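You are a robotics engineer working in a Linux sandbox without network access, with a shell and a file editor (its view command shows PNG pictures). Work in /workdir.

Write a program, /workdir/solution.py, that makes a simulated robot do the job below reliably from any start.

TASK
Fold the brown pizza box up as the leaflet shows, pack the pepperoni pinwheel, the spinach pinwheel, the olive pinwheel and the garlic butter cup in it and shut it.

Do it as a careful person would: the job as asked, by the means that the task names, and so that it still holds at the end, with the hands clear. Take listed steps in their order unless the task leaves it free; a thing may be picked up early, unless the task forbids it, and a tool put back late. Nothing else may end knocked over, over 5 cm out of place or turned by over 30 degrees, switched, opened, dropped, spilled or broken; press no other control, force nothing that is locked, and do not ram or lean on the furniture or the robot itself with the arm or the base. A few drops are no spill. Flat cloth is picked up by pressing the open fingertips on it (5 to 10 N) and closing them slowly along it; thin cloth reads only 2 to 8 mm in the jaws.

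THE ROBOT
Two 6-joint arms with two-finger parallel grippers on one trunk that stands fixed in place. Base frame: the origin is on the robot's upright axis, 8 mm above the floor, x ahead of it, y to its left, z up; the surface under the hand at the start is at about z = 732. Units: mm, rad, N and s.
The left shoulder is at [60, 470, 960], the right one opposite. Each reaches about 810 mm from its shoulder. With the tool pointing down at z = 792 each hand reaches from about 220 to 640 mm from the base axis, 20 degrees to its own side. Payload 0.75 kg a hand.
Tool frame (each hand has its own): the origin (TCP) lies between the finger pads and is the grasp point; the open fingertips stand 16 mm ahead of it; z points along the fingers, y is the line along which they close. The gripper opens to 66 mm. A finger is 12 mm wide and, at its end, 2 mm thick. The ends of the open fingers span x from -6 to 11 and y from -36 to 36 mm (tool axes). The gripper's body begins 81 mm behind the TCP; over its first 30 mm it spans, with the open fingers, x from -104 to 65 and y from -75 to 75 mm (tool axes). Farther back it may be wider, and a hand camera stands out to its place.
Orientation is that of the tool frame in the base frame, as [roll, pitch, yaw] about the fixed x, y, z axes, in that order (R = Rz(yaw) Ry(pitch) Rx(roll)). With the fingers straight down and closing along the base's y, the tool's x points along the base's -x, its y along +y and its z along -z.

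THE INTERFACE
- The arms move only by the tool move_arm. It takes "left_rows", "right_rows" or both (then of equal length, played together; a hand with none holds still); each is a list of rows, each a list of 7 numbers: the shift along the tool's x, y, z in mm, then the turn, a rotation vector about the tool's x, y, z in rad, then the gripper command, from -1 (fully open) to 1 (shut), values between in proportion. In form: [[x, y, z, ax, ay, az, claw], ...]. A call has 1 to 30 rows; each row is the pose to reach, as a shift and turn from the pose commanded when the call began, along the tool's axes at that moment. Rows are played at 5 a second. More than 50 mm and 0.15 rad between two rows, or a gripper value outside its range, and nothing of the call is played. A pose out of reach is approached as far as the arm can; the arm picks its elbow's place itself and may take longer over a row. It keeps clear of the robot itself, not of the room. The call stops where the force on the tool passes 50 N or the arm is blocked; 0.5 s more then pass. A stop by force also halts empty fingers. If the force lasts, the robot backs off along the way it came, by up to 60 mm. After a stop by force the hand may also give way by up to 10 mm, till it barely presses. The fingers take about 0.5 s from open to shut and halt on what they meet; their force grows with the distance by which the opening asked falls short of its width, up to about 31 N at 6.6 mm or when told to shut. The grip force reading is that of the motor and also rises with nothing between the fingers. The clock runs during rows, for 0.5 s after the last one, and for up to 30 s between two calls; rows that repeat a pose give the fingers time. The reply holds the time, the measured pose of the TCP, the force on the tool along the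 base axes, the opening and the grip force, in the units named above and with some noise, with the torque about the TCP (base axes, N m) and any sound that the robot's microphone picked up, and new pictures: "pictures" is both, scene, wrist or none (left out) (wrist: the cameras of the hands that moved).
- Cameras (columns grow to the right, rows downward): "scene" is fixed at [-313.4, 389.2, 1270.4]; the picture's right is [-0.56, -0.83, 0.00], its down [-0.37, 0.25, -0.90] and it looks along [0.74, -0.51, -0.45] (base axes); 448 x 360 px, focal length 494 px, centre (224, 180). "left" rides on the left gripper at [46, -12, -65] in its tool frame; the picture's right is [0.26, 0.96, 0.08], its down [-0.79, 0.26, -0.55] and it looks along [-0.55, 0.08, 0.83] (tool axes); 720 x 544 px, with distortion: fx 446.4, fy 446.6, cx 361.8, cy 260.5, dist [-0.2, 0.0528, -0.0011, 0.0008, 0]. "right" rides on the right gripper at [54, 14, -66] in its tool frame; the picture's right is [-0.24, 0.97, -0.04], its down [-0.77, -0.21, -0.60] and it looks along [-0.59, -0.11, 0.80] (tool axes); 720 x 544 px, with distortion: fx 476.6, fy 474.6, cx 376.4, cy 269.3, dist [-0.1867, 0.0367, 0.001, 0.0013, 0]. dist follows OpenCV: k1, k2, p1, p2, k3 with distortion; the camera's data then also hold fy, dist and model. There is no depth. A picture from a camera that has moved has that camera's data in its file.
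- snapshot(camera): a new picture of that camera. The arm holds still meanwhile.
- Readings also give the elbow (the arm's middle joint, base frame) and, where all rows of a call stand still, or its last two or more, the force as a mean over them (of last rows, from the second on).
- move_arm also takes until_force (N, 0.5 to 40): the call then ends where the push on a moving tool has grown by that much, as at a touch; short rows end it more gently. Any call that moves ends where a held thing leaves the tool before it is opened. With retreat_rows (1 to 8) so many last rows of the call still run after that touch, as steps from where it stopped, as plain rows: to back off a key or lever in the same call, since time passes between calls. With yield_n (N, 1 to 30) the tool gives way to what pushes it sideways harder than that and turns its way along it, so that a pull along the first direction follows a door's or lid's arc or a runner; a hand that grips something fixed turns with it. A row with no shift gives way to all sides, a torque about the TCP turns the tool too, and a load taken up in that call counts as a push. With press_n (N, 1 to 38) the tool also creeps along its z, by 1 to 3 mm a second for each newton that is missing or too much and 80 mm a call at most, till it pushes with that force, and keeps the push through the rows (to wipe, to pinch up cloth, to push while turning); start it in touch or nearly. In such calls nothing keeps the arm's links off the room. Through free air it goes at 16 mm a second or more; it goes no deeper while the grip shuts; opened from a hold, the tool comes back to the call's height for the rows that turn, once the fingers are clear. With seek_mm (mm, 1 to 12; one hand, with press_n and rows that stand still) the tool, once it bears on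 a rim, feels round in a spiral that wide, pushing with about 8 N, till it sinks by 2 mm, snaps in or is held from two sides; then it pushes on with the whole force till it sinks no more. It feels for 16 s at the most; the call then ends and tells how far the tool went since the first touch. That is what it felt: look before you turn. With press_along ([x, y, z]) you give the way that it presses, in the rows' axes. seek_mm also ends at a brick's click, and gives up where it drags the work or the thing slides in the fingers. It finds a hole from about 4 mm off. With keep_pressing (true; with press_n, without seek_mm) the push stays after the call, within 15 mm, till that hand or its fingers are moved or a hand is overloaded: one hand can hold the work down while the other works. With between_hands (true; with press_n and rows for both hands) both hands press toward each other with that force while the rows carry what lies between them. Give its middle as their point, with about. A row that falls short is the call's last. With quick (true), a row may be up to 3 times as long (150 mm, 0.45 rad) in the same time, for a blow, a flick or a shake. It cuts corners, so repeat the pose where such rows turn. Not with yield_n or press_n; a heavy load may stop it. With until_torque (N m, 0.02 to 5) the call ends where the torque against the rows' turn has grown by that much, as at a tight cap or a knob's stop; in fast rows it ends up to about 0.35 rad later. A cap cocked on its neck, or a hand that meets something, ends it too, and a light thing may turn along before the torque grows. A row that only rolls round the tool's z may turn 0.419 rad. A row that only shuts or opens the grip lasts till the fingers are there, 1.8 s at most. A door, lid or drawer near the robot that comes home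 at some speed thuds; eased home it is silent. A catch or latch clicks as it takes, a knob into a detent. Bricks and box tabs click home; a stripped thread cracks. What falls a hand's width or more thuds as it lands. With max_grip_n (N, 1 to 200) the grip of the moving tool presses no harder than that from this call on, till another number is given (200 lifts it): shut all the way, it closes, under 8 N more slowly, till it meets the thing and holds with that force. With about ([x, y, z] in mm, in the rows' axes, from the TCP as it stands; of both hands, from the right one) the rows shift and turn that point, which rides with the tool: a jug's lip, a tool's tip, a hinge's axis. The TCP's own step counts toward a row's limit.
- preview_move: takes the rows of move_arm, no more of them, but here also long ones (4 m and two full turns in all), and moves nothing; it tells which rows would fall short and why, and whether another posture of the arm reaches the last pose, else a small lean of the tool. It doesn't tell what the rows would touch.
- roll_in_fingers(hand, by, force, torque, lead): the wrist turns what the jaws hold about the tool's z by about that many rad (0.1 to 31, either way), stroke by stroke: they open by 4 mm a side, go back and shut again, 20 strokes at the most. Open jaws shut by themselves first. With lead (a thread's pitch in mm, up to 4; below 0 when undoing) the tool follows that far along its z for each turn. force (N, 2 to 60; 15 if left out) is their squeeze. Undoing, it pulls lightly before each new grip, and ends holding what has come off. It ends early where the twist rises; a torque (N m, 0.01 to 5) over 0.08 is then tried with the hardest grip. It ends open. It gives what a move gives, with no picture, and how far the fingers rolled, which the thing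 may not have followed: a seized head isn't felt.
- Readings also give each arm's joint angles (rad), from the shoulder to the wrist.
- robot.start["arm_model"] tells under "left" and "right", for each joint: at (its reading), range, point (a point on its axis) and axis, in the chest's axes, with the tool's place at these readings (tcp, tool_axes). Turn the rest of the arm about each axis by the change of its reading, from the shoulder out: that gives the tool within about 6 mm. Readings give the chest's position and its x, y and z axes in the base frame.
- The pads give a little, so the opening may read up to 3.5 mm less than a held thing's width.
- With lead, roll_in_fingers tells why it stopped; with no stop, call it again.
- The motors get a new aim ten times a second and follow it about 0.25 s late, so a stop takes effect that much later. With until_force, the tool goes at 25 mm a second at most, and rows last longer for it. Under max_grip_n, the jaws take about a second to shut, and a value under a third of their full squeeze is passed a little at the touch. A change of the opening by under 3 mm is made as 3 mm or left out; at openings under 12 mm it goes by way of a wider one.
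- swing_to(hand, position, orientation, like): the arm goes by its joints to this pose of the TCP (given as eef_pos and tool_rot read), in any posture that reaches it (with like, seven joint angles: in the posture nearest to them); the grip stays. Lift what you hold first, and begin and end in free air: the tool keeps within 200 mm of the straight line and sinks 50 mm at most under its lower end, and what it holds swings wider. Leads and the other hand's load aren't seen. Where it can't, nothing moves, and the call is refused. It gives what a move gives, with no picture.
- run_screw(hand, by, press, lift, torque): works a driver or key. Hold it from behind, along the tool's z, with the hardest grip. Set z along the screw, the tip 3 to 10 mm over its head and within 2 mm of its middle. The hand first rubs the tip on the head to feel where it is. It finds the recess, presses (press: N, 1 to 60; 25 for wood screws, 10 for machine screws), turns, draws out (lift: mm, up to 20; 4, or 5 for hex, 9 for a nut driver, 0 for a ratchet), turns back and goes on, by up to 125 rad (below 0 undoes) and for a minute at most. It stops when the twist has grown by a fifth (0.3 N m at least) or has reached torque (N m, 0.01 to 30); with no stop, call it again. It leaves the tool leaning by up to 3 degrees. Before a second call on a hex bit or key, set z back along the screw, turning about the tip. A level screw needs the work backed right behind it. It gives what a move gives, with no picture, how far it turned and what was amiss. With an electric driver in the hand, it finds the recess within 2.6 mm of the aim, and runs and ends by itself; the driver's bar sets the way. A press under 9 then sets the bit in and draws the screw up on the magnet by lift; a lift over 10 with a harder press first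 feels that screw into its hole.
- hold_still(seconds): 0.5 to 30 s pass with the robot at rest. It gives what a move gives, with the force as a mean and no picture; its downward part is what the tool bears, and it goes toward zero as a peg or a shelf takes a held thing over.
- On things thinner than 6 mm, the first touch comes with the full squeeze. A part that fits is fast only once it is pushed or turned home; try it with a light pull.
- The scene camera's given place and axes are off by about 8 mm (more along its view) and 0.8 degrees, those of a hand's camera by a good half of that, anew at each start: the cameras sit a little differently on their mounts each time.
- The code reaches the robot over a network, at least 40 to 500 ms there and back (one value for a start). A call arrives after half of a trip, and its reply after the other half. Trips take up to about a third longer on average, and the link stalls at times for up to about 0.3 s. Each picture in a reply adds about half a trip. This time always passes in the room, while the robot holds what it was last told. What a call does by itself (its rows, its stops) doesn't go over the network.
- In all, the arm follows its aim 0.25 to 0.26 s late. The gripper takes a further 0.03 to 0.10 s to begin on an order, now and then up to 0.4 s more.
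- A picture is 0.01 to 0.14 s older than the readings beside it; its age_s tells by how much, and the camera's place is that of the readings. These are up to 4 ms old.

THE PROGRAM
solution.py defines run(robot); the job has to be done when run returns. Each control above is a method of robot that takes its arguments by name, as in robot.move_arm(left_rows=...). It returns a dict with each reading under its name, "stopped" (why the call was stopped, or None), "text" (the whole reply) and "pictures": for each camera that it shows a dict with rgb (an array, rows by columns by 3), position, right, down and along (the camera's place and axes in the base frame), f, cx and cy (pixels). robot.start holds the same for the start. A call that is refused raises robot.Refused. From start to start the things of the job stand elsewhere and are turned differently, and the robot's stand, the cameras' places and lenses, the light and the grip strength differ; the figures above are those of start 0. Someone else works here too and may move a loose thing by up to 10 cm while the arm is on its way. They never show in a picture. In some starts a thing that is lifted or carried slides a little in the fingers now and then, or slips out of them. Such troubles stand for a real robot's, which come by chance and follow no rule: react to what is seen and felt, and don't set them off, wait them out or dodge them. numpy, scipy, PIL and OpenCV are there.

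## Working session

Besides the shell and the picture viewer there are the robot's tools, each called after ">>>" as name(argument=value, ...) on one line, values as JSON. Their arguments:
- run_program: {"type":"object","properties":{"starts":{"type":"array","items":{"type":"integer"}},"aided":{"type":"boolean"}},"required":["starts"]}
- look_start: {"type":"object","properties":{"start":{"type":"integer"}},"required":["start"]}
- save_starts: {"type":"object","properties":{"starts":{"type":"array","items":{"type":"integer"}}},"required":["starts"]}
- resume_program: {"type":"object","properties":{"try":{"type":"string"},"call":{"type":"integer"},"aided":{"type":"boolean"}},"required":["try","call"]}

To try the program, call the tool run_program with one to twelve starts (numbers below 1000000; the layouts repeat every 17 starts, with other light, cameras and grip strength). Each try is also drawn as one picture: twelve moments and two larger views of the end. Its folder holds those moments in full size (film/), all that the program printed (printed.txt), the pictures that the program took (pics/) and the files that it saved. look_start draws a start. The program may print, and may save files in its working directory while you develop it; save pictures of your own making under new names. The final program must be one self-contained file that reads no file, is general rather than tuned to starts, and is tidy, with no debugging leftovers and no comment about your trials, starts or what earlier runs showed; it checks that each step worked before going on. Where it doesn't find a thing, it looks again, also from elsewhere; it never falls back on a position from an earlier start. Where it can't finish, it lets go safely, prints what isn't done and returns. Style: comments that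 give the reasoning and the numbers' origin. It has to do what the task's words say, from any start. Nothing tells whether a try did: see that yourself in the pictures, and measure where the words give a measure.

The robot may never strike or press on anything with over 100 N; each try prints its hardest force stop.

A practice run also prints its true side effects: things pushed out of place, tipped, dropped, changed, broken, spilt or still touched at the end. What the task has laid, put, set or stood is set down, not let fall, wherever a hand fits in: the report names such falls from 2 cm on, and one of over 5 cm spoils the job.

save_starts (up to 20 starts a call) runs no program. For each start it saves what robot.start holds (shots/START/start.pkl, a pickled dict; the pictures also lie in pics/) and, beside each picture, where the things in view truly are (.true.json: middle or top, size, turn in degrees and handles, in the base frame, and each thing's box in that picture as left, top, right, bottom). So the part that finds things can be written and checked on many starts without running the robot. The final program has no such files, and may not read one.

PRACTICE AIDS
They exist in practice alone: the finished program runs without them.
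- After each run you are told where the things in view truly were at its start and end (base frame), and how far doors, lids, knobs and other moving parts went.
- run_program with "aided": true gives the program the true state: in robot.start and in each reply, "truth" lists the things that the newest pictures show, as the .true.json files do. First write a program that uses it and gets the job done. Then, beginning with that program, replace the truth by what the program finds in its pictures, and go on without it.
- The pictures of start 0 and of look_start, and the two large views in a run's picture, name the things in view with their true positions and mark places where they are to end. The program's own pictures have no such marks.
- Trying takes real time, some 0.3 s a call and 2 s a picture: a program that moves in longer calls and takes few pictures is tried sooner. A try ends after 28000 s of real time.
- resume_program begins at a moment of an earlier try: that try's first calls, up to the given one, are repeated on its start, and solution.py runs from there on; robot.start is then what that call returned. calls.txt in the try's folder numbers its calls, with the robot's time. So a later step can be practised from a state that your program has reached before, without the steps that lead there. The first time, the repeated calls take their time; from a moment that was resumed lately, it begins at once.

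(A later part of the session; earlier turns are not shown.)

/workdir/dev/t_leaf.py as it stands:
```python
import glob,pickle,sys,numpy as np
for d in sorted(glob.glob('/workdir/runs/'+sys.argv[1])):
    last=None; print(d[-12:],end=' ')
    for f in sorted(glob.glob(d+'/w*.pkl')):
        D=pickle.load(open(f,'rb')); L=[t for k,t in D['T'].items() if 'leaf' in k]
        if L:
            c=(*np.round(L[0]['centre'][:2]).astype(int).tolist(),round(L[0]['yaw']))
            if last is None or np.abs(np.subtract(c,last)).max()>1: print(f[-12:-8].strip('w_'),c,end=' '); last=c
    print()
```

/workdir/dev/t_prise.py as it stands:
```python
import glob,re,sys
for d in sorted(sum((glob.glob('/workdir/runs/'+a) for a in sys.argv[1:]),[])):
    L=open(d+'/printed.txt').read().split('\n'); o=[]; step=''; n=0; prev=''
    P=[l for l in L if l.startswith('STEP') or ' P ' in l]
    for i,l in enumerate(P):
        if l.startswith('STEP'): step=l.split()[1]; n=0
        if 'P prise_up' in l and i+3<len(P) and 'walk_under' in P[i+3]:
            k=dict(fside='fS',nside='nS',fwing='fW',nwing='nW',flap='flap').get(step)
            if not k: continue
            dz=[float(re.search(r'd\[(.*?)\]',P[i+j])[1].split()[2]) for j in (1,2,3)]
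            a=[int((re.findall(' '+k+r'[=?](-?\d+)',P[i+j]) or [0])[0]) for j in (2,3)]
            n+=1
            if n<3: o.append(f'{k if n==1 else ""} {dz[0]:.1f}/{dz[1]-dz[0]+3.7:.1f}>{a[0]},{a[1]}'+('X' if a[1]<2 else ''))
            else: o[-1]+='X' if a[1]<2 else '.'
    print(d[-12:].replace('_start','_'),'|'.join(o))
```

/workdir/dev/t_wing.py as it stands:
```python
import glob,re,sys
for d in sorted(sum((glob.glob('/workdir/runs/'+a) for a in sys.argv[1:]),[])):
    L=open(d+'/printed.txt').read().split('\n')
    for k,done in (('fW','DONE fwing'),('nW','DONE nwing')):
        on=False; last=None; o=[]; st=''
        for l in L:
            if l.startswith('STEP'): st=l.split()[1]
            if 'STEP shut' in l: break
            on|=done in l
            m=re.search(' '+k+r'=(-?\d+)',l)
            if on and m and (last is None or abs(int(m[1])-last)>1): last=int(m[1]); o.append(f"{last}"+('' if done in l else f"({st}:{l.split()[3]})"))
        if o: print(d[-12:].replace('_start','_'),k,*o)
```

>>> resume_program(try="075_start140", call=498, aided=true)

```text
start 140: the program ran to its end; ended at 2030 s after 266 calls; force stops 0; side effects: none; picture: runs/080_start140/film.png
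truly, at the start (base frame, mm): brown pizza box middle [421.0, -136.0, 745.0], turned -170.0 degrees; pepperoni pinwheel middle [293.0, 83.0, 753.0], turned 144.0 degrees; brown pizza box inside top [421.0, -138.0, 747.0], turned -170.0 degrees; spinach pinwheel middle [373.0, 191.0, 753.0], turned 77.0 degrees; olive pinwheel middle [643.0, 177.0, 753.0], turned -59.0 degrees; garlic butter cup middle [454.0, 172.0, 754.0], turned -47.0 degrees; brown pizza box right side middle [306.0, -156.0, 745.0], turned to 0.0 degrees (shut 90.0, open 0.0); brown pizza box right front ear middle [285.0, -35.0, 745.0], turned to -0.0 degrees (shut 90.0, open 0.0); brown pizza box front wall middle [401.0, -16.0, 745.0], turned to -0.0 degrees (shut 90.0, open 0.0); brown pizza box wall top middle [396.0, 13.0, 745.0], turned to -0.0 degrees (shut 90.0, open 0.0); brown pizza box inner wall middle [391.0, 41.0, 745.0], turned to 0.0 degrees (shut 90.0, open 0.0); brown pizza box right back ear middle [326.0, -276.0, 745.0], turned to 0.0 degrees (shut 90.0, open 0.0); brown pizza box back wall middle [442.0, -257.0, 745.0], turned to -0.0 degrees (shut 90.0, open 0.0); brown pizza box left side middle [537.0, -117.0, 745.0], turned to 0.0 degrees (shut 90.0, open 0.0); brown pizza box left front ear middle [516.0, 4.0, 745.0], turned to -0.0 degrees (shut 90.0, open 0.0); brown pizza box left back ear middle [557.0, -237.0, 745.0], turned to 0.0 degrees (shut 90.0, open 0.0)
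truly, at the end (base frame, mm): brown pizza box middle [386.0, 68.0, 745.0], turned 180.0 degrees; brown pizza box wall top middle [386.0, 162.0, 796.0], turned to 92.1 degrees (shut 90.0, open 0.0); brown pizza box front wall middle [386.0, 165.0, 771.0], turned to 89.5 degrees (shut 90.0, open 0.0); brown pizza box inner wall middle [386.0, 158.0, 771.0], turned to 87.1 degrees (shut 90.0, open 0.0); brown pizza box lid flap middle [386.0, 154.0, 768.0], turned to 86.4 degrees (shut 90.0, open 0.0); brown pizza box lid middle [386.0, 62.0, 793.0], turned to 93.5 degrees (shut 90.0, open 0.0); brown pizza box right side middle [295.0, 68.0, 771.0], turned to 89.6 degrees (shut 90.0, open 0.0); brown pizza box right lid wing middle [299.0, 65.0, 773.0], turned to 88.0 degrees (shut 90.0, open 0.0); brown pizza box left side middle [478.0, 68.0, 771.0], turned to 89.6 degrees (shut 90.0, open 0.0); brown pizza box left lid wing middle [473.0, 65.0, 773.0], turned to 89.8 degrees (shut 90.0, open 0.0); brown pizza box back wall middle [386.0, -29.0, 771.0], turned to 88.5 degrees (shut 90.0, open 0.0); pizza box leaflet middle [705.0, -113.0, 876.0], turned -81.0 degrees
truly, parts that move: brown pizza box right side turns from 90 (shut) to 0 (open) degrees: 0 at the start, 0 to 145.8 on the way, 89.6 at the end; brown pizza box right front ear turns from 90 (shut) to 0 (open) degrees: -0 at the start, -26.5 to 149.9 on the way, 89.6 at the end; brown pizza box front wall turns from 90 (shut) to 0 (open) degrees: -0 at the start, -0 to 90.6 on the way, 89.5 at the end; brown pizza box wall top turns from 90 (shut) to 0 (open) degrees: -0 at the start, -0.1 to 97.5 on the way, 92.1 at the end; brown pizza box inner wall turns from 90 (shut) to 0 (open) degrees: 0 at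 the start, -0.1 to 108.2 on the way, 87.1 at the end; brown pizza box right back ear turns from 90 (shut) to 0 (open) degrees: 0 at the start, -26.4 to 159.5 on the way, 90.6 at the end; brown pizza box back wall turns from 90 (shut) to 0 (open) degrees: -0 at the start, -0 to 90.6 on the way, 88.5 at the end; brown pizza box left side turns from 90 (shut) to 0 (open) degrees: 0 at the start, 0 to 144.6 on the way, 89.6 at the end
```

```bash
cd /workdir; ./sm 080; python3 dev/t_prise.py '080*'; ./sl 080; ./mk all; df -h /workdir | tail -1
```

```text
== runs/080_start140 [764 2030s] END | 386 68 745 yaw 0 tilt -1 front=90 top=92 inner=87 back=88 lid=94 flap=86 fS=90 fFE?90 fBE?91 fW=90 nS=90 nFE?90 nBE=91 nW=88
080_140 fW -4.3/9.4>6,5|nW -2.5/6.1>5,5|flap -3.8/5.5>2,5
080_start140: e(392 175 9) flap e(397 179 -1) open e(386 69 -1)
/dev/vda        252G   18G   64G  22% /
```

>>> run_program(starts=[145,146,148,152,153,154,155,156], aided=true)

```text
start 145: the program ran to its end; ended at 1990 s after 778 calls; force stops 1, the hardest at 50 N; side effects: none; picture: runs/081_start145/film.png
truly, at the start (base frame, mm): brown pizza box middle [334.0, -162.0, 737.0], turned 173.0 degrees; pepperoni pinwheel middle [374.0, 196.0, 746.0], turned 135.0 degrees; brown pizza box inside top [334.0, -164.0, 738.0], turned 173.0 degrees; spinach pinwheel middle [471.0, 130.0, 746.0], turned 127.0 degrees; olive pinwheel middle [370.0, 91.0, 746.0], turned -8.0 degrees; garlic butter cup middle [543.0, 130.0, 745.0], turned 93.0 degrees; brown pizza box inner wall middle [357.0, 16.0, 737.0], turned to 0.0 degrees (shut 90.0, open 0.0); brown pizza box wall top middle [353.0, -12.0, 737.0], turned to -0.0 degrees (shut 90.0, open 0.0); brown pizza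 box right front ear middle [233.0, -25.0, 737.0], turned to -0.0 degrees (shut 90.0, open 0.0); brown pizza box front wall middle [349.0, -41.0, 737.0], turned to -0.0 degrees (shut 90.0, open 0.0); brown pizza box right side middle [218.0, -147.0, 737.0], turned to -0.0 degrees (shut 90.0, open 0.0); brown pizza box left front ear middle [466.0, -55.0, 737.0], turned to -0.0 degrees (shut 90.0, open 0.0); brown pizza box right back ear middle [202.0, -268.0, 737.0], turned to 0.0 degrees (shut 90.0, open 0.0); brown pizza box left side middle [450.0, -177.0, 737.0], turned to 0.0 degrees (shut 90.0, open 0.0); brown pizza box back wall middle [318.0, -283.0, 737.0], turned to -0.0 degrees (shut 90.0, open 0.0); brown pizza box left back ear middle [434.0, -298.0, 737.0], turned to 0.0 degrees (shut 90.0, open 0.0)
truly, at the end (base frame, mm): brown pizza box middle [390.0, 73.0, 737.0], turned 179.0 degrees; brown pizza box wall top middle [392.0, 166.0, 788.0], turned to 92.5 degrees (shut 90.0, open 0.0); brown pizza box front wall middle [392.0, 169.0, 762.0], turned to 89.5 degrees (shut 90.0, open 0.0); brown pizza box lid flap middle [392.0, 158.0, 770.0], turned to 88.2 degrees (shut 90.0, open 0.0); brown pizza box inner wall middle [392.0, 162.0, 762.0], turned to 86.7 degrees (shut 90.0, open 0.0); brown pizza box lid middle [390.0, 66.0, 789.0], turned to 91.4 degrees (shut 90.0, open 0.0); brown pizza box right lid wing middle [303.0, 72.0, 769.0], turned to 91.0 degrees (shut 90.0, open 0.0); brown pizza box right side middle [298.0, 75.0, 762.0], turned to 89.6 degrees (shut 90.0, open 0.0); brown pizza box left lid wing middle [476.0, 67.0, 769.0], turned to 91.3 degrees (shut 90.0, open 0.0); brown pizza box left side middle [481.0, 70.0, 762.0],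 turned to 89.6 degrees (shut 90.0, open 0.0); brown pizza box back wall middle [387.0, -25.0, 762.0], turned to 87.6 degrees (shut 90.0, open 0.0); pizza box leaflet middle [715.0, -250.0, 868.0], turned -76.0 degrees
truly, parts that move: brown pizza box inner wall turns from 90 (shut) to 0 (open) degrees: 0 at the start, 0 to 111.2 on the way, 86.7 at the end; brown pizza box wall top turns from 90 (shut) to 0 (open) degrees: -0 at the start, -0.2 to 97.7 on the way, 92.5 at the end; brown pizza box right front ear turns from 90 (shut) to 0 (open) degrees: -0 at the start, -23.7 to 147.3 on the way, 89.6 at the end; brown pizza box front wall turns from 90 (shut) to 0 (open) degrees: -0 at the start, -0 to 91.5 on the way, 89.5 at the end; brown pizza box right side turns from 90 (shut) to 0 (open) degrees: -0 at the start, -0 to 144.6 on the way, 89.6 at the end; brown pizza box left front ear turns from 90 (shut) to 0 (open) degrees: -0 at the start, -11.7 to 148.8 on the way, 89.6 at the end; brown pizza box right back ear turns from 90 (shut) to 0 (open) degrees: 0 at the start, -23.6 to 159.9 on the way, 91 at the end; brown pizza box left side turns from 90 (shut) to 0 (open) degrees: 0 at the start, 0 to 140.2 on the way, 89.6 at the end

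start 146: the program ran to its end; ended at 2015 s after 790 calls; force stops 0; side effects: none; picture: runs/081_start146/film.png
truly, at the start (base frame, mm): brown pizza box middle [384.0, -146.0, 743.0], turned -177.0 degrees; pepperoni pinwheel middle [394.0, 124.0, 751.0], turned -59.0 degrees; brown pizza box inside top [384.0, -148.0, 744.0], turned -177.0 degrees; spinach pinwheel middle [289.0, 244.0, 751.0], turned -138.0 degrees; olive pinwheel middle [523.0, 200.0, 751.0], turned 175.0 degrees; garlic butter cup middle [566.0, 50.0, 752.0], turned 0.0 degrees; brown pizza box right front ear middle [261.0, -30.0, 743.0], turned to -0.0 degrees (shut 90.0, open 0.0); brown pizza box right side middle [267.0, -152.0, 743.0], turned to 0.0 degrees (shut 90.0, open 0.0); brown pizza box inner wall middle [376.0, 33.0, 743.0], turned to 0.0 degrees (shut 90.0, open 0.0); brown pizza box front wall middle [378.0, -24.0, 743.0], turned to -0.0 degrees (shut 90.0, open 0.0); brown pizza box wall top middle [377.0, 5.0, 743.0], turned to -0.0 degrees (shut 90.0, open 0.0); brown pizza box right back ear middle [273.0, -274.0, 743.0], turned to 0.0 degrees (shut 90.0, open 0.0); brown pizza box left front ear middle [495.0, -19.0, 743.0], turned to -0.0 degrees (shut 90.0, open 0.0); brown pizza box back wall middle [390.0, -269.0, 743.0], turned to -0.0 degrees (shut 90.0, open 0.0); brown pizza box left side middle [501.0, -141.0, 743.0], turned to 0.0 degrees (shut 90.0, open 0.0); brown pizza box left back ear middle [507.0, -263.0, 743.0], turned to 0.0 degrees (shut 90.0, open 0.0)
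truly, at the end (base frame, mm): brown pizza box middle [384.0, 64.0, 743.0], turned -180.0 degrees; brown pizza box wall top middle [383.0, 158.0, 794.0], turned to 92.1 degrees (shut 90.0, open 0.0); brown pizza box front wall middle [383.0, 161.0, 768.0], turned to 89.5 degrees (shut 90.0, open 0.0); brown pizza box lid flap middle [383.0, 150.0, 775.0], turned to 88.2 degrees (shut 90.0, open 0.0); brown pizza box inner wall middle [383.0, 154.0, 768.0], turned to 87.1 degrees (shut 90.0, open 0.0); brown pizza box lid middle [384.0, 57.0, 795.0], turned to 91.4 degrees (shut 90.0, open 0.0); brown pizza box right lid wing middle [296.0, 60.0, 775.0], turned to 87.9 degrees (shut 90.0, open 0.0); brown pizza box right side middle [292.0, 64.0, 768.0], turned to 89.6 degrees (shut 90.0, open 0.0); brown pizza box left lid wing middle [470.0, 62.0, 775.0], turned to 91.7 degrees (shut 90.0, open 0.0); brown pizza box left side middle [475.0, 65.0, 768.0], turned to 89.6 degrees (shut 90.0, open 0.0); brown pizza box back wall middle [384.0, -33.0, 768.0], turned to 87.8 degrees (shut 90.0, open 0.0); pizza box leaflet middle [716.0, -218.0, 874.0], turned -87.0 degrees
truly, parts that move: brown pizza box right front ear turns from 90 (shut) to 0 (open) degrees: -0 at the start, -20.6 to 146.4 on the way, 89.6 at the end; brown pizza box right side turns from 90 (shut) to 0 (open) degrees: 0 at the start, 0 to 143.6 on the way, 89.6 at the end; brown pizza box inner wall turns from 90 (shut) to 0 (open) degrees: 0 at the start, 0 to 109.3 on the way, 87.1 at the end; brown pizza box front wall turns from 90 (shut) to 0 (open) degrees: -0 at the start, -0 to 91.6 on the way, 89.5 at the end; brown pizza box wall top turns from 90 (shut) to 0 (open) degrees: -0 at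 the start, -0.1 to 97.4 on the way, 92.1 at the end; brown pizza box right back ear turns from 90 (shut) to 0 (open) degrees: 0 at the start, -20.6 to 161.6 on the way, 92.3 at the end; brown pizza box left front ear turns from 90 (shut) to 0 (open) degrees: -0 at the start, -14.6 to 149.4 on the way, 89.6 at the end; brown pizza box back wall turns from 90 (shut) to 0 (open) degrees: -0 at the start, -0 to 90.7 on the way, 87.8 at the end

start 148: the program ran to its end; ended at 1935 s after 754 calls; force stops 0; side effects: none; picture: runs/081_start148/film.png
truly, at the start (base frame, mm): brown pizza box middle [317.0, -238.0, 732.0], turned -179.0 degrees; pepperoni pinwheel middle [260.0, 156.0, 740.0], turned 62.0 degrees; brown pizza box inside top [318.0, -240.0, 733.0], turned -179.0 degrees; spinach pinwheel middle [506.0, -52.0, 740.0], turned 142.0 degrees; olive pinwheel middle [354.0, 139.0, 740.0], turned 163.0 degrees; garlic butter cup middle [500.0, 40.0, 740.0], turned 139.0 degrees; brown pizza box left side middle [435.0, -235.0, 732.0], turned to 0.0 degrees (shut 90.0, open 0.0); brown pizza box front wall middle [314.0, -116.0, 732.0], turned to -0.0 degrees (shut 90.0, open 0.0); brown pizza box left front ear middle [431.0, -113.0, 732.0], turned to -0.0 degrees (shut 90.0, open 0.0); brown pizza box wall top middle [314.0, -87.0, 732.0], turned to -0.0 degrees (shut 90.0, open 0.0); brown pizza box back wall middle [321.0, -361.0, 732.0], turned to -0.0 degrees (shut 90.0, open 0.0); brown pizza box inner wall middle [313.0, -59.0, 732.0], turned to 0.0 degrees (shut 90.0, open 0.0); brown pizza box left back ear middle [438.0, -357.0, 732.0], turned to 0.0 degrees (shut 90.0, open 0.0); brown pizza box right side middle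 [200.0, -241.0, 732.0], turned to -0.0 degrees (shut 90.0, open 0.0); brown pizza box right front ear middle [197.0, -119.0, 732.0], turned to -0.0 degrees (shut 90.0, open 0.0); brown pizza box right back ear middle [204.0, -363.0, 732.0], turned to 0.0 degrees (shut 90.0, open 0.0)
truly, at the end (base frame, mm): brown pizza box middle [384.0, 68.0, 732.0], turned 180.0 degrees; brown pizza box wall top middle [385.0, 161.0, 783.0], turned to 91.0 degrees (shut 90.0, open 0.0); brown pizza box front wall middle [385.0, 164.0, 757.0], turned to 89.4 degrees (shut 90.0, open 0.0); brown pizza box inner wall middle [385.0, 157.0, 757.0], turned to 88.2 degrees (shut 90.0, open 0.0); brown pizza box lid flap middle [385.0, 153.0, 755.0], turned to 85.6 degrees (shut 90.0, open 0.0); brown pizza box lid middle [384.0, 61.0, 779.0], turned to 94.2 degrees (shut 90.0, open 0.0); brown pizza box right side middle [293.0, 68.0, 757.0], turned to 89.6 degrees (shut 90.0, open 0.0); brown pizza box right lid wing middle [297.0, 64.0, 759.0], turned to 88.6 degrees (shut 90.0, open 0.0); brown pizza box back wall middle [384.0, -30.0, 757.0], turned to 87.9 degrees (shut 90.0, open 0.0); brown pizza box left side middle [476.0, 67.0, 757.0], turned to 89.6 degrees (shut 90.0, open 0.0); brown pizza box left lid wing middle [472.0, 63.0, 759.0], turned to 89.5 degrees (shut 90.0, open 0.0); pizza box leaflet middle [694.0, -206.0, 863.0], turned -86.0 degrees
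truly, parts that move: brown pizza box left side turns from 90 (shut) to 0 (open) degrees: 0 at the start, 0 to 144.7 on the way, 89.6 at the end; brown pizza box front wall turns from 90 (shut) to 0 (open) degrees: -0 at the start, -0 to 90.7 on the way, 89.4 at the end; brown pizza box left front ear turns from 90 (shut) to 0 (open) degrees: -0 at the start, -23.6 to 145.7 on the way, 89.6 at the end; brown pizza box wall top turns from 90 (shut) to 0 (open) degrees: -0 at the start, -0.1 to 97.3 on the way, 91 at the end; brown pizza box back wall turns from 90 (shut) to 0 (open) degrees: -0 at the start, -0.1 to 90.6 on the way, 87.9 at the end; brown pizza box inner wall turns from 90 (shut) to 0 (open) degrees: 0 at the start, -0.2 to 109.2 on the way, 88.2 at the end; brown pizza box left back ear turns from 90 (shut) to 0 (open) degrees: 0 at the start, -23.6 to 158.3 on the way, 89.8 at the end; brown pizza box right side turns from 90 (shut) to 0 (open) degrees: -0 at the start, -0 to 143.9 on the way, 89.6 at the end

start 152: the program ran to its end; ended at 1981 s after 744 calls; force stops 0; side effects: side order is still touched; picture: runs/081_start152/film.png
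truly, at the start (base frame, mm): brown pizza box middle [320.0, -168.0, 750.0], turned -178.0 degrees; pepperoni pinwheel middle [511.0, 148.0, 759.0], turned -9.0 degrees; brown pizza box inside top [320.0, -170.0, 751.0], turned -178.0 degrees; spinach pinwheel middle [319.0, 66.0, 759.0], turned -29.0 degrees; olive pinwheel middle [441.0, 13.0, 759.0], turned -143.0 degrees; garlic butter cup middle [423.0, 157.0, 759.0], turned 50.0 degrees; brown pizza box left side middle [437.0, -164.0, 750.0], turned to -0.0 degrees (shut 90.0, open 0.0); brown pizza box left front ear middle [433.0, -41.0, 750.0], turned to -0.0 degrees (shut 90.0, open 0.0); brown pizza box front wall middle [316.0, -46.0, 750.0], turned to -0.0 degrees (shut 90.0, open 0.0); brown pizza box wall top middle [315.0, -17.0, 750.0], turned to -0.0 degrees (shut 90.0, open 0.0); brown pizza box left back ear middle [442.0, -285.0, 750.0], turned to 0.0 degrees (shut 90.0, open 0.0); brown pizza box back wall middle [325.0, -290.0, 750.0], turned to -0.0 degrees (shut 90.0, open 0.0); brown pizza box inner wall middle [314.0, 12.0, 750.0], turned to -0.0 degrees (shut 90.0, open 0.0); pizza box leaflet middle [616.0, -278.0, 881.0], turned -95.0 degrees; brown pizza box left lid wing middle [436.0, -407.0, 750.0], turned to 0.0 degrees (shut 90.0, open 0.0); brown pizza box lid middle [329.0, -407.0, 750.0], turned to 0.0 degrees (shut 90.0, open 0.0)
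truly, at the end (base frame, mm): brown pizza box middle [384.0, 68.0, 750.0], turned -179.0 degrees; brown pizza box inside top [384.0, 66.0, 751.0], turned -179.0 degrees; olive pinwheel middle [562.0, 478.0, 759.0], turned -92.0 degrees; garlic butter cup middle [561.0, 395.0, 759.0], turned 83.0 degrees; brown pizza box inner wall middle [382.0, 158.0, 776.0], turned to 86.9 degrees (shut 90.0, open 0.0); brown pizza box front wall middle [382.0, 165.0, 776.0], turned to 89.5 degrees (shut 90.0, open 0.0); brown pizza box wall top middle [382.0, 161.0, 801.0], turned to 92.3 degrees (shut 90.0, open 0.0); brown pizza box right side middle [292.0, 66.0, 776.0], turned to 89.5 degrees (shut 90.0, open 0.0); brown pizza box left side middle [475.0, 69.0, 776.0], turned to 89.4 degrees (shut 90.0, open 0.0); brown pizza box right front ear middle [320.0, 160.0, 776.0], turned to 89.6 degrees (shut 90.0, open 0.0); brown pizza box left front ear middle [445.0, 162.0, 776.0], turned to 89.6 degrees (shut 90.0, open 0.0); brown pizza box right back ear middle [322.0, -24.0, 776.0], turned to 94.5 degrees (shut 90.0, open 0.0); brown pizza box left back ear middle [449.0, -22.0, 776.0], turned to 94.3 degrees (shut 90.0, open 0.0); brown pizza box lid flap middle [389.0, -238.0, 867.0], turned to 69.5 degrees (shut 90.0, open 0.0); brown pizza box back wall middle [386.0, -54.0, 756.0], turned to 14.3 degrees (shut 90.0, open 0.0); brown pizza box right lid wing middle [300.0, -155.0, 824.0], turned to 89.0 degrees (shut 90.0, open 0.0)
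truly, parts that move: brown pizza box left side turns from 90 (shut) to 0 (open) degrees: -0 at the start, -0 to 139.3 on the way, 89.4 at the end; brown pizza box left front ear turns from 90 (shut) to 0 (open) degrees: -0 at the start, -9.8 to 112.4 on the way, 89.6 at the end; brown pizza box front wall turns from 90 (shut) to 0 (open) degrees: -0 at the start, -0 to 93.6 on the way, 89.5 at the end; brown pizza box wall top turns from 90 (shut) to 0 (open) degrees: -0 at the start, -0.1 to 98 on the way, 92.3 at the end; brown pizza box left back ear turns from 90 (shut) to 0 (open) degrees: 0 at the start, -9.7 to 159.8 on the way, 94.3 at the end; brown pizza box back wall turns from 90 (shut) to 0 (open) degrees: -0 at the start, -0 to 77.6 on the way, 14.3 at the end; brown pizza box inner wall turns from 90 (shut) to 0 (open) degrees: -0 at the start, -0 to 111.5 on the way, 86.9 at the end; brown pizza box left lid wing turns from 90 (shut) to 0 (open) degrees: 0 at the start, 0 to 164.3 on the way, 98.6 at the end

start 153: the program ran to its end; ended at 2172 s after 819 calls; force stops 1, the hardest at 50 N; side effects: none; picture: runs/081_start153/film.png
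truly, at the start (base frame, mm): brown pizza box middle [339.0, -142.0, 733.0], turned 172.0 degrees; pepperoni pinwheel middle [563.0, 156.0, 742.0], turned 90.0 degrees; brown pizza box inside top [338.0, -144.0, 735.0], turned 172.0 degrees; spinach pinwheel middle [252.0, 210.0, 742.0], turned 18.0 degrees; olive pinwheel middle [236.0, 105.0, 742.0], turned 31.0 degrees; garlic butter cup middle [390.0, 123.0, 743.0], turned -80.0 degrees; brown pizza box front wall middle [356.0, -21.0, 733.0], turned to -0.0 degrees (shut 90.0, open 0.0); brown pizza box inner wall middle [364.0, 36.0, 733.0], turned to 0.0 degrees (shut 90.0, open 0.0); brown pizza box right side middle [223.0, -125.0, 733.0], turned to 0.0 degrees (shut 90.0, open 0.0); brown pizza box wall top middle [360.0, 8.0, 733.0], turned to -0.0 degrees (shut 90.0, open 0.0); brown pizza box left side middle [455.0, -158.0, 733.0], turned to 0.0 degrees (shut 90.0, open 0.0); brown pizza box right front ear middle [240.0, -4.0, 733.0], turned to -0.0 degrees (shut 90.0, open 0.0); brown pizza box left front ear middle [472.0, -37.0, 733.0], turned to -0.0 degrees (shut 90.0, open 0.0); brown pizza box back wall middle [321.0, -263.0, 733.0], turned to -0.0 degrees (shut 90.0, open 0.0); brown pizza box right back ear middle [206.0, -246.0, 733.0], turned to 0.0 degrees (shut 90.0, open 0.0); brown pizza box left back ear middle [437.0, -279.0, 733.0], turned to 0.0 degrees (shut 90.0, open 0.0)
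truly, at the end (base frame, mm): brown pizza box middle [392.0, 74.0, 733.0], turned -180.0 degrees; brown pizza box wall top middle [391.0, 167.0, 784.0], turned to 91.9 degrees (shut 90.0, open 0.0); brown pizza box front wall middle [391.0, 171.0, 759.0], turned to 89.4 degrees (shut 90.0, open 0.0); brown pizza box inner wall middle [391.0, 163.0, 759.0], turned to 87.3 degrees (shut 90.0, open 0.0); brown pizza box lid flap middle [391.0, 159.0, 763.0], turned to 87.7 degrees (shut 90.0, open 0.0); brown pizza box lid middle [392.0, 67.0, 784.0], turned to 92.1 degrees (shut 90.0, open 0.0); brown pizza box right lid wing middle [305.0, 70.0, 764.0], turned to 89.5 degrees (shut 90.0, open 0.0); brown pizza box right side middle [300.0, 74.0, 759.0], turned to 89.6 degrees (shut 90.0, open 0.0); brown pizza box left lid wing middle [478.0, 71.0, 764.0], turned to 90.8 degrees (shut 90.0, open 0.0); brown pizza box left side middle [483.0, 74.0, 759.0], turned to 89.6 degrees (shut 90.0, open 0.0); brown pizza box back wall middle [392.0, -24.0, 759.0], turned to 87.9 degrees (shut 90.0, open 0.0)
truly, parts that move: brown pizza box front wall turns from 90 (shut) to 0 (open) degrees: -0 at the start, -0 to 91 on the way, 89.4 at the end; brown pizza box inner wall turns from 90 (shut) to 0 (open) degrees: 0 at the start, 0 to 111.6 on the way, 87.3 at the end; brown pizza box right side turns from 90 (shut) to 0 (open) degrees: 0 at the start, 0 to 144.7 on the way, 89.6 at the end; brown pizza box wall top turns from 90 (shut) to 0 (open) degrees: -0 at the start, -0.1 to 97.4 on the way, 91.9 at the end; brown pizza box left side turns from 90 (shut) to 0 (open) degrees: 0 at the start, 0 to 142.7 on the way, 89.6 at the end; brown pizza box right front ear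 turns from 90 (shut) to 0 (open) degrees: -0 at the start, -23.7 to 147.3 on the way, 89.6 at the end; brown pizza box left front ear turns from 90 (shut) to 0 (open) degrees: -0 at the start, -18.2 to 147.2 on the way, 89.6 at the end; brown pizza box back wall turns from 90 (shut) to 0 (open) degrees: -0 at the start, -0 to 90.7 on the way, 87.9 at the end

start 154: the program ran to its end; ended at 2244 s after 769 calls; force stops 0; side effects: none; picture: runs/081_start154/film.png
truly, at the start (base frame, mm): brown pizza box middle [345.0, -270.0, 751.0], turned 179.0 degrees; pepperoni pinwheel middle [613.0, -96.0, 760.0], turned 67.0 degrees; brown pizza box inside top [345.0, -272.0, 753.0], turned 179.0 degrees; spinach pinwheel middle [459.0, 129.0, 760.0], turned -42.0 degrees; olive pinwheel middle [411.0, -7.0, 760.0], turned -5.0 degrees; garlic butter cup middle [283.0, -8.0, 760.0], turned 86.0 degrees; brown pizza box back wall middle [342.0, -392.0, 751.0], turned to -0.0 degrees (shut 90.0, open 0.0); brown pizza box left side middle [462.0, -273.0, 751.0], turned to 0.0 degrees (shut 90.0, open 0.0); brown pizza box right side middle [228.0, -268.0, 751.0], turned to 0.0 degrees (shut 90.0, open 0.0); brown pizza box left back ear middle [459.0, -394.0, 751.0], turned to 0.0 degrees (shut 90.0, open 0.0); brown pizza box right back ear middle [225.0, -390.0, 751.0], turned to 0.0 degrees (shut 90.0, open 0.0); brown pizza box front wall middle [347.0, -148.0, 751.0], turned to -0.0 degrees (shut 90.0, open 0.0); brown pizza box wall top middle [348.0, -119.0, 751.0], turned to -0.0 degrees (shut 90.0, open 0.0); brown pizza box left front ear middle [464.0, -150.0, 751.0], turned to -0.0 degrees (shut 90.0, open 0.0); brown pizza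 box right front ear middle [230.0, -145.0, 751.0], turned to -0.0 degrees (shut 90.0, open 0.0); brown pizza box lid middle [340.0, -509.0, 751.0], turned to 0.0 degrees (shut 90.0, open 0.0)
truly, at the end (base frame, mm): brown pizza box middle [387.0, 65.0, 751.0], turned 179.0 degrees; brown pizza box wall top middle [389.0, 158.0, 802.0], turned to 93.1 degrees (shut 90.0, open 0.0); brown pizza box front wall middle [389.0, 161.0, 777.0], turned to 89.5 degrees (shut 90.0, open 0.0); brown pizza box inner wall middle [389.0, 154.0, 777.0], turned to 86.1 degrees (shut 90.0, open 0.0); brown pizza box lid flap middle [389.0, 150.0, 775.0], turned to 86.2 degrees (shut 90.0, open 0.0); brown pizza box lid middle [387.0, 58.0, 799.0], turned to 93.7 degrees (shut 90.0, open 0.0); brown pizza box right side middle [296.0, 66.0, 777.0], turned to 89.6 degrees (shut 90.0, open 0.0); brown pizza box right lid wing middle [301.0, 62.0, 779.0], turned to 91.4 degrees (shut 90.0, open 0.0); brown pizza box left lid wing middle [473.0, 59.0, 779.0], turned to 93.5 degrees (shut 90.0, open 0.0); brown pizza box left side middle [479.0, 63.0, 777.0], turned to 89.6 degrees (shut 90.0, open 0.0); brown pizza box back wall middle [386.0, -33.0, 777.0], turned to 88.4 degrees (shut 90.0, open 0.0); pizza box leaflet middle [711.0, -353.0, 883.0], turned -92.0 degrees
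truly, parts that move: brown pizza box back wall turns from 90 (shut) to 0 (open) degrees: -0 at the start, -0.1 to 90.6 on the way, 88.4 at the end; brown pizza box left side turns from 90 (shut) to 0 (open) degrees: 0 at the start, 0 to 143.8 on the way, 89.6 at the end; brown pizza box right side turns from 90 (shut) to 0 (open) degrees: 0 at the start, 0 to 144.4 on the way, 89.6 at the end; brown pizza box left back ear turns from 90 (shut) to 0 (open) degrees: 0 at the start, -21.3 to 157.6 on the way, 90.3 at the end; brown pizza box right back ear turns from 90 (shut) to 0 (open) degrees: 0 at the start, -22.9 to 159.3 on the way, 90.4 at the end; brown pizza box front wall turns from 90 (shut) to 0 (open) degrees: -0 at the start, -0 to 90.6 on the way, 89.5 at the end; brown pizza box wall top turns from 90 (shut) to 0 (open) degrees: -0 at the start, -0.1 to 97.2 on the way, 93.1 at the end; brown pizza box left front ear turns from 90 (shut) to 0 (open) degrees: -0 at the start, -21.3 to 146.4 on the way, 89.6 at the end

start 155: the program ran to its end; ended at 2106 s after 814 calls; force stops 0; side effects: none; picture: runs/081_start155/film.png
truly, at the start (base frame, mm): brown pizza box middle [401.0, -199.0, 733.0], turned -171.0 degrees; pepperoni pinwheel middle [393.0, 88.0, 742.0], turned 67.0 degrees; brown pizza box inside top [401.0, -201.0, 735.0], turned -171.0 degrees; spinach pinwheel middle [531.0, 28.0, 742.0], turned -34.0 degrees; olive pinwheel middle [521.0, 147.0, 742.0], turned -123.0 degrees; garlic butter cup middle [300.0, 163.0, 742.0], turned -142.0 degrees; brown pizza box right front ear middle [266.0, -96.0, 733.0], turned to -0.0 degrees (shut 90.0, open 0.0); brown pizza box right side middle [285.0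, -217.0, 733.0], turned to 0.0 degrees (shut 90.0, open 0.0); brown pizza box front wall middle [382.0, -78.0, 733.0], turned to -0.0 degrees (shut 90.0, open 0.0); brown pizza box wall top middle [377.0, -50.0, 733.0], turned to -0.0 degrees (shut 90.0, open 0.0); brown pizza box inner wall middle [373.0, -22.0, 733.0], turned to 0.0 degrees (shut 90.0, open 0.0); brown pizza box right back ear middle [305.0, -338.0, 733.0], turned to 0.0 degrees (shut 90.0, open 0.0); brown pizza box left front ear middle [497.0, -59.0, 733.0], turned to -0.0 degrees (shut 90.0, open 0.0); brown pizza box left side middle [517.0, -180.0, 733.0], turned to 0.0 degrees (shut 90.0, open 0.0); brown pizza box back wall middle [420.0, -320.0, 733.0], turned to -0.0 degrees (shut 90.0, open 0.0); brown pizza box left back ear middle [536.0, -301.0, 733.0], turned to 0.0 degrees (shut 90.0, open 0.0)
truly, at the end (base frame, mm): brown pizza box middle [386.0, 65.0, 733.0], turned -180.0 degrees; brown pizza box wall top middle [385.0, 158.0, 784.0], turned to 93.0 degrees (shut 90.0, open 0.0); brown pizza box front wall middle [385.0, 162.0, 759.0], turned to 89.5 degrees (shut 90.0, open 0.0); brown pizza box inner wall middle [385.0, 154.0, 759.0], turned to 86.2 degrees (shut 90.0, open 0.0); brown pizza box lid flap middle [385.0, 150.0, 757.0], turned to 85.8 degrees (shut 90.0, open 0.0); brown pizza box lid middle [386.0, 58.0, 781.0], turned to 94.0 degrees (shut 90.0, open 0.0); brown pizza box right side middle [294.0, 64.0, 759.0], turned to 89.6 degrees (shut 90.0, open 0.0); brown pizza box right lid wing middle [299.0, 60.0, 761.0], turned to 90.5 degrees (shut 90.0, open 0.0); brown pizza box left side middle [477.0, 65.0, 759.0], turned to 89.6 degrees (shut 90.0, open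 0.0); brown pizza box left lid wing middle [472.0, 61.0, 761.0], turned to 90.9 degrees (shut 90.0, open 0.0); brown pizza box back wall middle [386.0, -33.0, 759.0], turned to 88.1 degrees (shut 90.0, open 0.0); pizza box leaflet middle [749.0, -165.0, 864.0], turned -85.0 degrees
truly, parts that move: brown pizza box right front ear turns from 90 (shut) to 0 (open) degrees: -0 at the start, -22.4 to 150.5 on the way, 89.6 at the end; brown pizza box right side turns from 90 (shut) to 0 (open) degrees: 0 at the start, 0 to 144.2 on the way, 89.6 at the end; brown pizza box front wall turns from 90 (shut) to 0 (open) degrees: -0 at the start, -0 to 90.8 on the way, 89.5 at the end; brown pizza box wall top turns from 90 (shut) to 0 (open) degrees: -0 at the start, -0.2 to 97.4 on the way, 93 at the end; brown pizza box inner wall turns from 90 (shut) to 0 (open) degrees: 0 at the start, 0 to 110.7 on the way, 86.2 at the end; brown pizza box right back ear turns from 90 (shut) to 0 (open) degrees: 0 at the start, -22.4 to 157.9 on the way, 90 at the end; brown pizza box left front ear turns from 90 (shut) to 0 (open) degrees: -0 at the start, -21.7 to 144.4 on the way, 89.6 at the end; brown pizza box left side turns from 90 (shut) to 0 (open) degrees: 0 at the start, 0 to 143.9 on the way, 89.6 at the end

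start 156: the program ran to its end; ended at 1920 s after 756 calls; force stops 0; side effects: none; picture: runs/081_start156/film.png
truly, at the start (base frame, mm): brown pizza box middle [360.0, -194.0, 741.0], turned 173.0 degrees; pepperoni pinwheel middle [554.0, -16.0, 750.0], turned 12.0 degrees; brown pizza box inside top [360.0, -196.0, 743.0], turned 173.0 degrees; spinach pinwheel middle [535.0, 82.0, 750.0], turned -54.0 degrees; olive pinwheel middle [447.0, 56.0, 750.0], turned -76.0 degrees; garlic butter cup middle [286.0, 87.0, 751.0], turned -168.0 degrees; brown pizza box inner wall middle [383.0, -16.0, 741.0], turned to 0.0 degrees (shut 90.0, open 0.0); brown pizza box wall top middle [379.0, -44.0, 741.0], turned to -0.0 degrees (shut 90.0, open 0.0); brown pizza box left side middle [476.0, -209.0, 741.0], turned to 0.0 degrees (shut 90.0, open 0.0); brown pizza box back wall middle [345.0, -316.0, 741.0], turned to -0.0 degrees (shut 90.0, open 0.0); brown pizza box front wall middle [376.0, -73.0, 741.0], turned to -0.0 degrees (shut 90.0, open 0.0); brown pizza box left back ear middle [461.0, -330.0, 741.0], turned to 0.0 degrees (shut 90.0, open 0.0); brown pizza box right front ear middle [260.0, -58.0, 741.0], turned to -0.0 degrees (shut 90.0, open 0.0); pizza box leaflet middle [648.0, -302.0, 872.0], turned -87.0 degrees; brown pizza box left front ear middle [492.0, -87.0, 741.0], turned to -0.0 degrees (shut 90.0, open 0.0); brown pizza box right side middle [244.0, -179.0, 741.0], turned to 0.0 degrees (shut 90.0, open 0.0)
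truly, at the end (base frame, mm): brown pizza box middle [390.0, 66.0, 741.0], turned -179.0 degrees; brown pizza box wall top middle [388.0, 160.0, 792.0], turned to 90.4 degrees (shut 90.0, open 0.0); brown pizza box front wall middle [388.0, 163.0, 767.0], turned to 89.4 degrees (shut 90.0, open 0.0); brown pizza box right front ear middle [326.0, 158.0, 767.0], turned to 89.6 degrees (shut 90.0, open 0.0); brown pizza box inner wall middle [388.0, 156.0, 767.0], turned to 88.8 degrees (shut 90.0, open 0.0); brown pizza box lid flap middle [388.0, 152.0, 765.0], turned to 88.7 degrees (shut 90.0, open 0.0); pizza box leaflet middle [648.0, -302.0, 872.0], turned -87.0 degrees; brown pizza box lid middle [390.0, 61.0, 789.0], turned to 91.6 degrees (shut 90.0, open 0.0); brown pizza box right lid wing middle [304.0, 63.0, 769.0], turned to 92.0 degrees (shut 90.0, open 0.0); brown pizza box right side middle [298.0, 65.0, 767.0], turned to 89.5 degrees (shut 90.0, open 0.0); brown pizza box left side middle [482.0, 68.0, 767.0], turned to 89.5 degrees (shut 90.0, open 0.0); brown pizza box back wall middle [391.0, -30.0, 767.0], turned to 90.5 degrees (shut 90.0, open 0.0)
truly, parts that move: brown pizza box inner wall turns from 90 (shut) to 0 (open) degrees: 0 at the start, -0.2 to 110.2 on the way, 88.8 at the end; brown pizza box wall top turns from 90 (shut) to 0 (open) degrees: -0 at the start, -0.2 to 98 on the way, 90.4 at the end; brown pizza box left side turns from 90 (shut) to 0 (open) degrees: 0 at the start, 0 to 141.7 on the way, 89.5 at the end; brown pizza box back wall turns from 90 (shut) to 0 (open) degrees: -0 at the start, -0 to 90.7 on the way, 90.5 at the end; brown pizza box front wall turns from 90 (shut) to 0 (open) degrees: -0 at the start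, -0 to 91.4 on the way, 89.4 at the end; brown pizza box left back ear turns from 90 (shut) to 0 (open) degrees: 0 at the start, -14.8 to 161 on the way, 91.5 at the end; brown pizza box right front ear turns from 90 (shut) to 0 (open) degrees: -0 at the start, -21.3 to 146.5 on the way, 89.6 at the end; brown pizza box left front ear turns from 90 (shut) to 0 (open) degrees: -0 at the start, -14.8 to 149 on the way, 89.6 at the end
```

```bash
cd /workdir; ./sm 081 | cut -c1-260;  python3 dev/t_prise.py '081*'; python3 dev/t_leaf.py '081*'; ./lg 081_152 'STEP back' 'DONE back' 200 | grep -E "raise_back|lay_lid|walk_under|DONE"; ./lg 081_152 'STEP open' 'zzz' 200 | grep -E "raise_back|lay_lid|walk_under|DONE|TROUBLE" | head -20
```

```text
== runs/081_start145 [778 1990s] END | 390 73 737 yaw -1  front=90 top=92 inner=87 back=88 lid=91 flap=88 fS=90 fFE?90 fBE?91 fW=91 nS=90 nFE?90 nBE=91 nW=91
STEP ffe call 234
[280 679s] L FAIL hold:1125<fold_ear:1352 | 404 55 737 yaw -5  fS=83 nS=86 nFE=-10 nBE=-10
STEP open call 630
TROUBLE 637 stopped in row 10 (right hand): the force on the tool passed its limit at 50 N  [('open_lid', 1552), ('move_box', 1184), ('slide', 1157), ('lplay', 1946)]
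== runs/081_start146 [790 2015s] END | 384 64 743 yaw 0  front=90 top=92 inner=87 back=88 lid=91 flap=88 fS=90 fFE?90 fBE?92 fW=92 nS=90 nFE?90 nBE=92 nW=88
STEP nside call 192
[210 489s] L FAIL hold:1125<raise_side:1344 | 416 18 743 yaw -11  fS=84
STEP ffe call 247
[293 703s] L FAIL hold:1125<fold_ear:1352 | 405 55 743 yaw -5  fS=84 nS=85 nFE=-8 nBE=-8
STEP open call 656
[686 1708s] L FAIL prise_up:1221<raise_back:1494 | 384 65 743 yaw -0  front=90 top=92 inner=87 back?1 lid=4 flap=72 fS=89 fFE?90 fBE?94 fW=92 nS=90 nFE?90 nBE=95 nW=87
== runs/081_start148 [754 1935s] END | 384 68 732 yaw -0 tilt -1 front=89 top=91 inner=88 back=88 lid=94 flap=86 fS=90 fFE?90 fBE?90 fW=90 nS=90 nFE?90 nBE=90 nW=89
== runs/081_start152 [635 1589s] DONE flap | 379 175 750 yaw -0  front=90 top=92 inner?87 flap=70 fS=90 fFE?90 fBE=94 fW=99 nS=90 nFE?90 nBE=94 nW=89
STEP nside call 183
[201 509s] L FAIL hold:1125<raise_side:1344 | 407 16 750 yaw -11  fS=83 fFE=-1 fBE=-1
[235 594s] L FAIL raise_panel:1332<raise_side:1345 | 412 15 750 yaw -12  fS=83 fFE=-1 fBE=-1 nS=86 nFE=-11 nBE=-11
STEP fbe call 292
[323 798s] L FAIL fold_ear:1368<attempt:1855 | 357 -54 750 yaw -4  fS=76 fFE?87 fBE=95 nS=78 nFE=86 nBE=-11
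STEP open call 635
TROUBLE 676 the back wall does not come up [('open_lid', 1555), ('raise_back', 1511)]
TROUBLE 710 the back wall does not come up [('open_lid', 1555), ('raise_back', 1511)]
CRASH Traceback (most recent call last):
<run_path>.Failed: the back wall does not come up
== runs/081_start153 [819 2172s] END | 392 74 733 yaw 0  front=89 top=92 inner=87 back=88 lid=92 flap=88 fS=90 fFE?90 fBE?93 fW=91 nS=90 nFE?90 nBE=93 nW=90
STEP nside call 194
[212 533s] L FAIL hold:1125<raise_side:1344 | 419 24 733 yaw -9  fS=85 fFE=-6 fBE=-6
STEP ffe call 248
[280 712s] L FAIL hold:1125<fold_ear:1352 | 401 57 733 yaw -3  fS=85 fFE=-6 fBE?-6 nS=86 nFE=-10 nBE=-10
STEP open call 671
TROUBLE 678 stopped in row 11 (right hand): the force on the tool passed its limit at 50 N  [('open_lid', 1552), ('move_box', 1184), ('slide', 1157), ('lplay', 1946)]
== runs/081_start154 [769 2244s] END | 387 65 751 yaw -1 tilt -1 front=90 top=93 inner=86 back=88 lid=94 flap=86 fS=90 fFE?90 fBE?90 fW=94 nS=90 nFE?90 nBE=90 nW=91
STEP nside call 213
[232 666s] L FAIL hold:1125<raise_side:1344 | 421 18 752 yaw -11  fS=85 fFE=-8 fBE=-8 nBE=1
STEP ffe call 267
[286 819s] L FAIL hold:1125<fold_ear:1352 | 401 60 752 yaw -3  fS=85 fFE?-8 fBE=-8 nS=86 nFE=-9 nBE=-9
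== runs/081_start155 [814 2106s] END | 386 65 733 yaw 0 tilt -1 front=90 top=93 inner=86 back=88 lid=94 flap=86 fS=90 fFE?90 fBE?90 fW=91 nS=90 nFE?90 nBE=90 nW=90
STEP nside call 209
[241 606s] L FAIL hold:1125<raise_side:1344 | 414 21 733 yaw -9  fS=85 fFE=-8 fBE=-8
== runs/081_start156 [756 1920s] END | 390 66 741 yaw 1 tilt -1 front=89 top=90 inner=89 back=90 lid=92 flap=89 fS=90 fFE?90 fBE?92 fW?92 nS=90 nFE?90 nBE=92 nW=92
STEP nside call 191
[210 522s] L FAIL hold:1125<raise_side:1344 | 425 20 741 yaw -11  front=1 top=1 inner=1 fS=84
STEP ffe call 249
[268 662s] L FAIL hold:1125<fold_ear:1352 | 405 61 741 yaw -2  fS=84 nS=85 nFE=-9 nBE=-9
081_145 fS -1.3/5.7>4,5|nS -1.4/3.5>1,3|fW -0.9/4.8>5,4|nW -0.4/3.1>3,4|flap -0.5/1.8>2,5
081_146 fS -2.2/6.9>5,5|nS -2.0/3.2>0,3|fW -1.1/5.0>4,4|nW -1.2/4.5>3,4|flap -1.1/1.5>0,4
081_148 fS -2.1/6.6>5,4|nS -1.9/2.7>1,4|fW -3.5/7.4>4,3|nW -2.6/5.4>3,4|flap -3.1/4.8>2,6
081_152 fS 0.3/4.0>5,4|nS -0.7/2.0>2,5|fW -1.2/5.1>5,5|nW -1.8/3.7>3,5|flap -1.4/1.3>2,7
081_153 fS -3.2/7.5>4,4|nS -1.1/3.9>2,3|fW -1.8/6.3>6,4|nW -1.3/2.6>2,5|flap -1.8/4.2>1,4
081_154 fS -2.7/7.9>6,5|nS -1.7/3.4>2,3|fW -0.3/5.0>6,5|nW -0.7/1.9>2,5|flap -0.2/0.7>2,6
081_155 fS -2.1/5.6>4,4|nS -1.6/2.7>1,4|fW -0.5/4.8>6,5|nW -1.6/3.7>2,5|flap -0.8/1.1>1,6
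081_156 fS -3.5/8.6>5,6|nS -2.6/6.1>3,2|fW 1.2/3.2>5,6|nW -0.1/2.1>0,3|flap 0.7/0.4>0,4
081_start145 031 (715, -250, -76) 
081_start146 0523 (716, -218, -87) 
081_start148 068 (694, -206, -86) 
081_start152 031 (616, -278, -95) 0341 (627, -275, -93) 
081_start153 074 (743, -100, -84) 
081_start154 074 (711, -353, -92) 
081_start155 0188 (749, -165, -85) 
081_start156 031 (648, -302, -87) 
[452 1171s] P walk_under:1249 r[10 -350 4] d[-2.6 -1.8 -1.5] F[0 -2 12] g63.8/0.1
[453 1175s] P walk_under:1253 r[12 -342 6] d[-1.2 -1.6 -1.4] F[1 -12 -5] g65.7/5.8 l[-3 -0 4] d[-1.7 -0.9 -0.4] F[-4 11 25] g66.1/0.1 | 361 124 750 yaw -2
[455 1183s] P walk_under:1254 r[3 -340 10] d[1.1 -1.4 -0.6] F[6 -7 -4] g65.7/5.3 | 361 125 750 yaw -2 lid=1
[456 1186s] P walk_under:1263 r[2 -339 23] d[0.1 -0.9 1.7] F[0 -9 -5] g65.4/3.9 l[-1 1 4] d[-0.5 0.2 -0.3] F[-3 8 24] g66.1/0.0 | 362 125 750 yaw -2 back=1 lid=3
[458 1199s] P raise_back:1502 r[1 -28 221] d[1.4 -1.9 1.1] F[-7 -10 -3] g63.8/0.4 | back=77 lid=32 flap=1
[460 1205s] P raise_back:1507 r[1 -313 197] d[0.5 0.7 -0] F[6 4 -1] g63.8/0.1 | back=29 lid=13
[462] L raise_back:1509 n231 0.82 e[-1 0.7 0.1] back:30/29 lid:12/13
[465 1226s] P lay_lid:1526 r[-0 -356 2] d[-0.2 -0.9 -2.4] F[-5 -5 3] g63.8/0.0
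[467 1243s] P lay_lid:1528 r[-1 -355 82] d[-0.8 0.4 -2.3] F[1 -1 -4] g63.8/0.0 | lid=2
[469 1245s] DONE back
[665 1678s] P walk_under:1249 r[11 -308 4] d[-1.8 -0.8 -1.3] F[-5 -5 13] g66.1/0.0
[666 1682s] P walk_under:1253 r[12 -294 10] d[-0.7 6.1 2] F[2 -7 -3] g66.1/0.9 l[1 5 4] d[1.6 -0.6 -0.2] F[-2 8 23] g65.7/0.1 | 377 67 750 yaw -0 lid=5 flap=73
[668 1690s] P walk_under:1254 r[1 -290 14] d[-1.1 8.3 3.7] F[5 -3 -3] g66.1/0.0 | 379 68 750 yaw 0 lid=6 flap=70
[669 1695s] P walk_under:1263 r[2 -285 39] d[0 5.3 5.6] F[-0 -8 -4] g66.1/0.1 l[3 7 4] d[3.3 0.6 -0.3] F[-0 6 24] g65.7/0.1 | back=1 lid=12
[671 1707s] P raise_back:1502 r[2 -27 224] d[2.1 -1 3.4] F[-4 -7 -0] g65.7/0.0 | back=47 lid=67
[673 1720s] P raise_back:1507 r[-2 -313 196] d[-1.8 0.6 -0.4] F[6 2 -1] g66.1/0.1 | 378 68 750 yaw -0 back=9 lid=32
[675] L raise_back:1509 n297 0.87 e[-0.8 1.5 0.2] back:4/9 lid:38/32 flap:65/70 fW:91/99
TROUBLE 676 the back wall does not come up [('attempt', 1855), ('open_lid', 1555), ('raise_back', 1511)]
[694 1780s] P lay_lid:1526 r[-0 -335 2] d[-0.4 -0.5 -2.2] F[-2 -4 4] g65.7/0.1
[696 1798s] P lay_lid:1528 r[1 -334 84] d[0.9 1.4 -0.2] F[-0 -0 -4] g66.1/0.0 | 379 68 751 yaw -0
[699 1804s] P walk_under:1249 r[12 -309 4] d[-0.7 -1.6 -1] F[-5 -6 13] g66.1/0.1
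[700 1808s] P walk_under:1253 r[12 -299 8] d[-0.9 1.2 0.2] F[-1 -12 -4] g66.1/0.7 l[-9 -3 4] d[-2.1 -2.2 -0.5] F[-2 9 25] g65.7/0.0 | 380 66 750 yaw 0 lid=4 flap=75
[702 1817s] P walk_under:1254 r[3 -294 15] d[1.2 4.7 4.5] F[7 -4 -3] g66.1/0.2 | 382 68 750 yaw 1 lid=6 flap=71
[703 1822s] P walk_under:1263 r[5 -289 40] d[2.7 3.6 5.6] F[1 -9 -2] g66.1/0.3 l[-6 -1 4] d[1 0 -0] F[0 6 24] g65.7/0.2 | 383 69 750 yaw 1 lid=13
[705 1834s] P raise_back:1502 r[1 -26 220] d[0.5 -0.3 -0.3] F[-7 -9 -2] g66.1/0.0 | 382 69 750 yaw 0 back=62 lid=52 flap=70
[707 1847s] P raise_back:1507 r[-1 -314 196] d[-1.4 -0.5 -1.1] F[6 2 -1] g66.1/0.0 | 382 68 750 yaw 1 back=14 lid=13
[709] L raise_back:1509 n245 0.92 e[-0.3 2 -0] back:11/14 lid:15/13 fW:94/99
TROUBLE 710 the back wall does not come up [('attempt', 1855), ('open_lid', 1555), ('raise_back', 1511)]
[728 1906s] P lay_lid:1526 r[-1 -334 2] d[-1 0.6 -2.1] F[-4 -3 3] g66.1/0.0 | 383 68 750 yaw 0
[730 1924s] P lay_lid:1528 r[-1 -335 83] d[-0.9 0.2 -0.8] F[-0 0 -5] g66.1/0.2 | 383 68 750 yaw 1 fS=89
```

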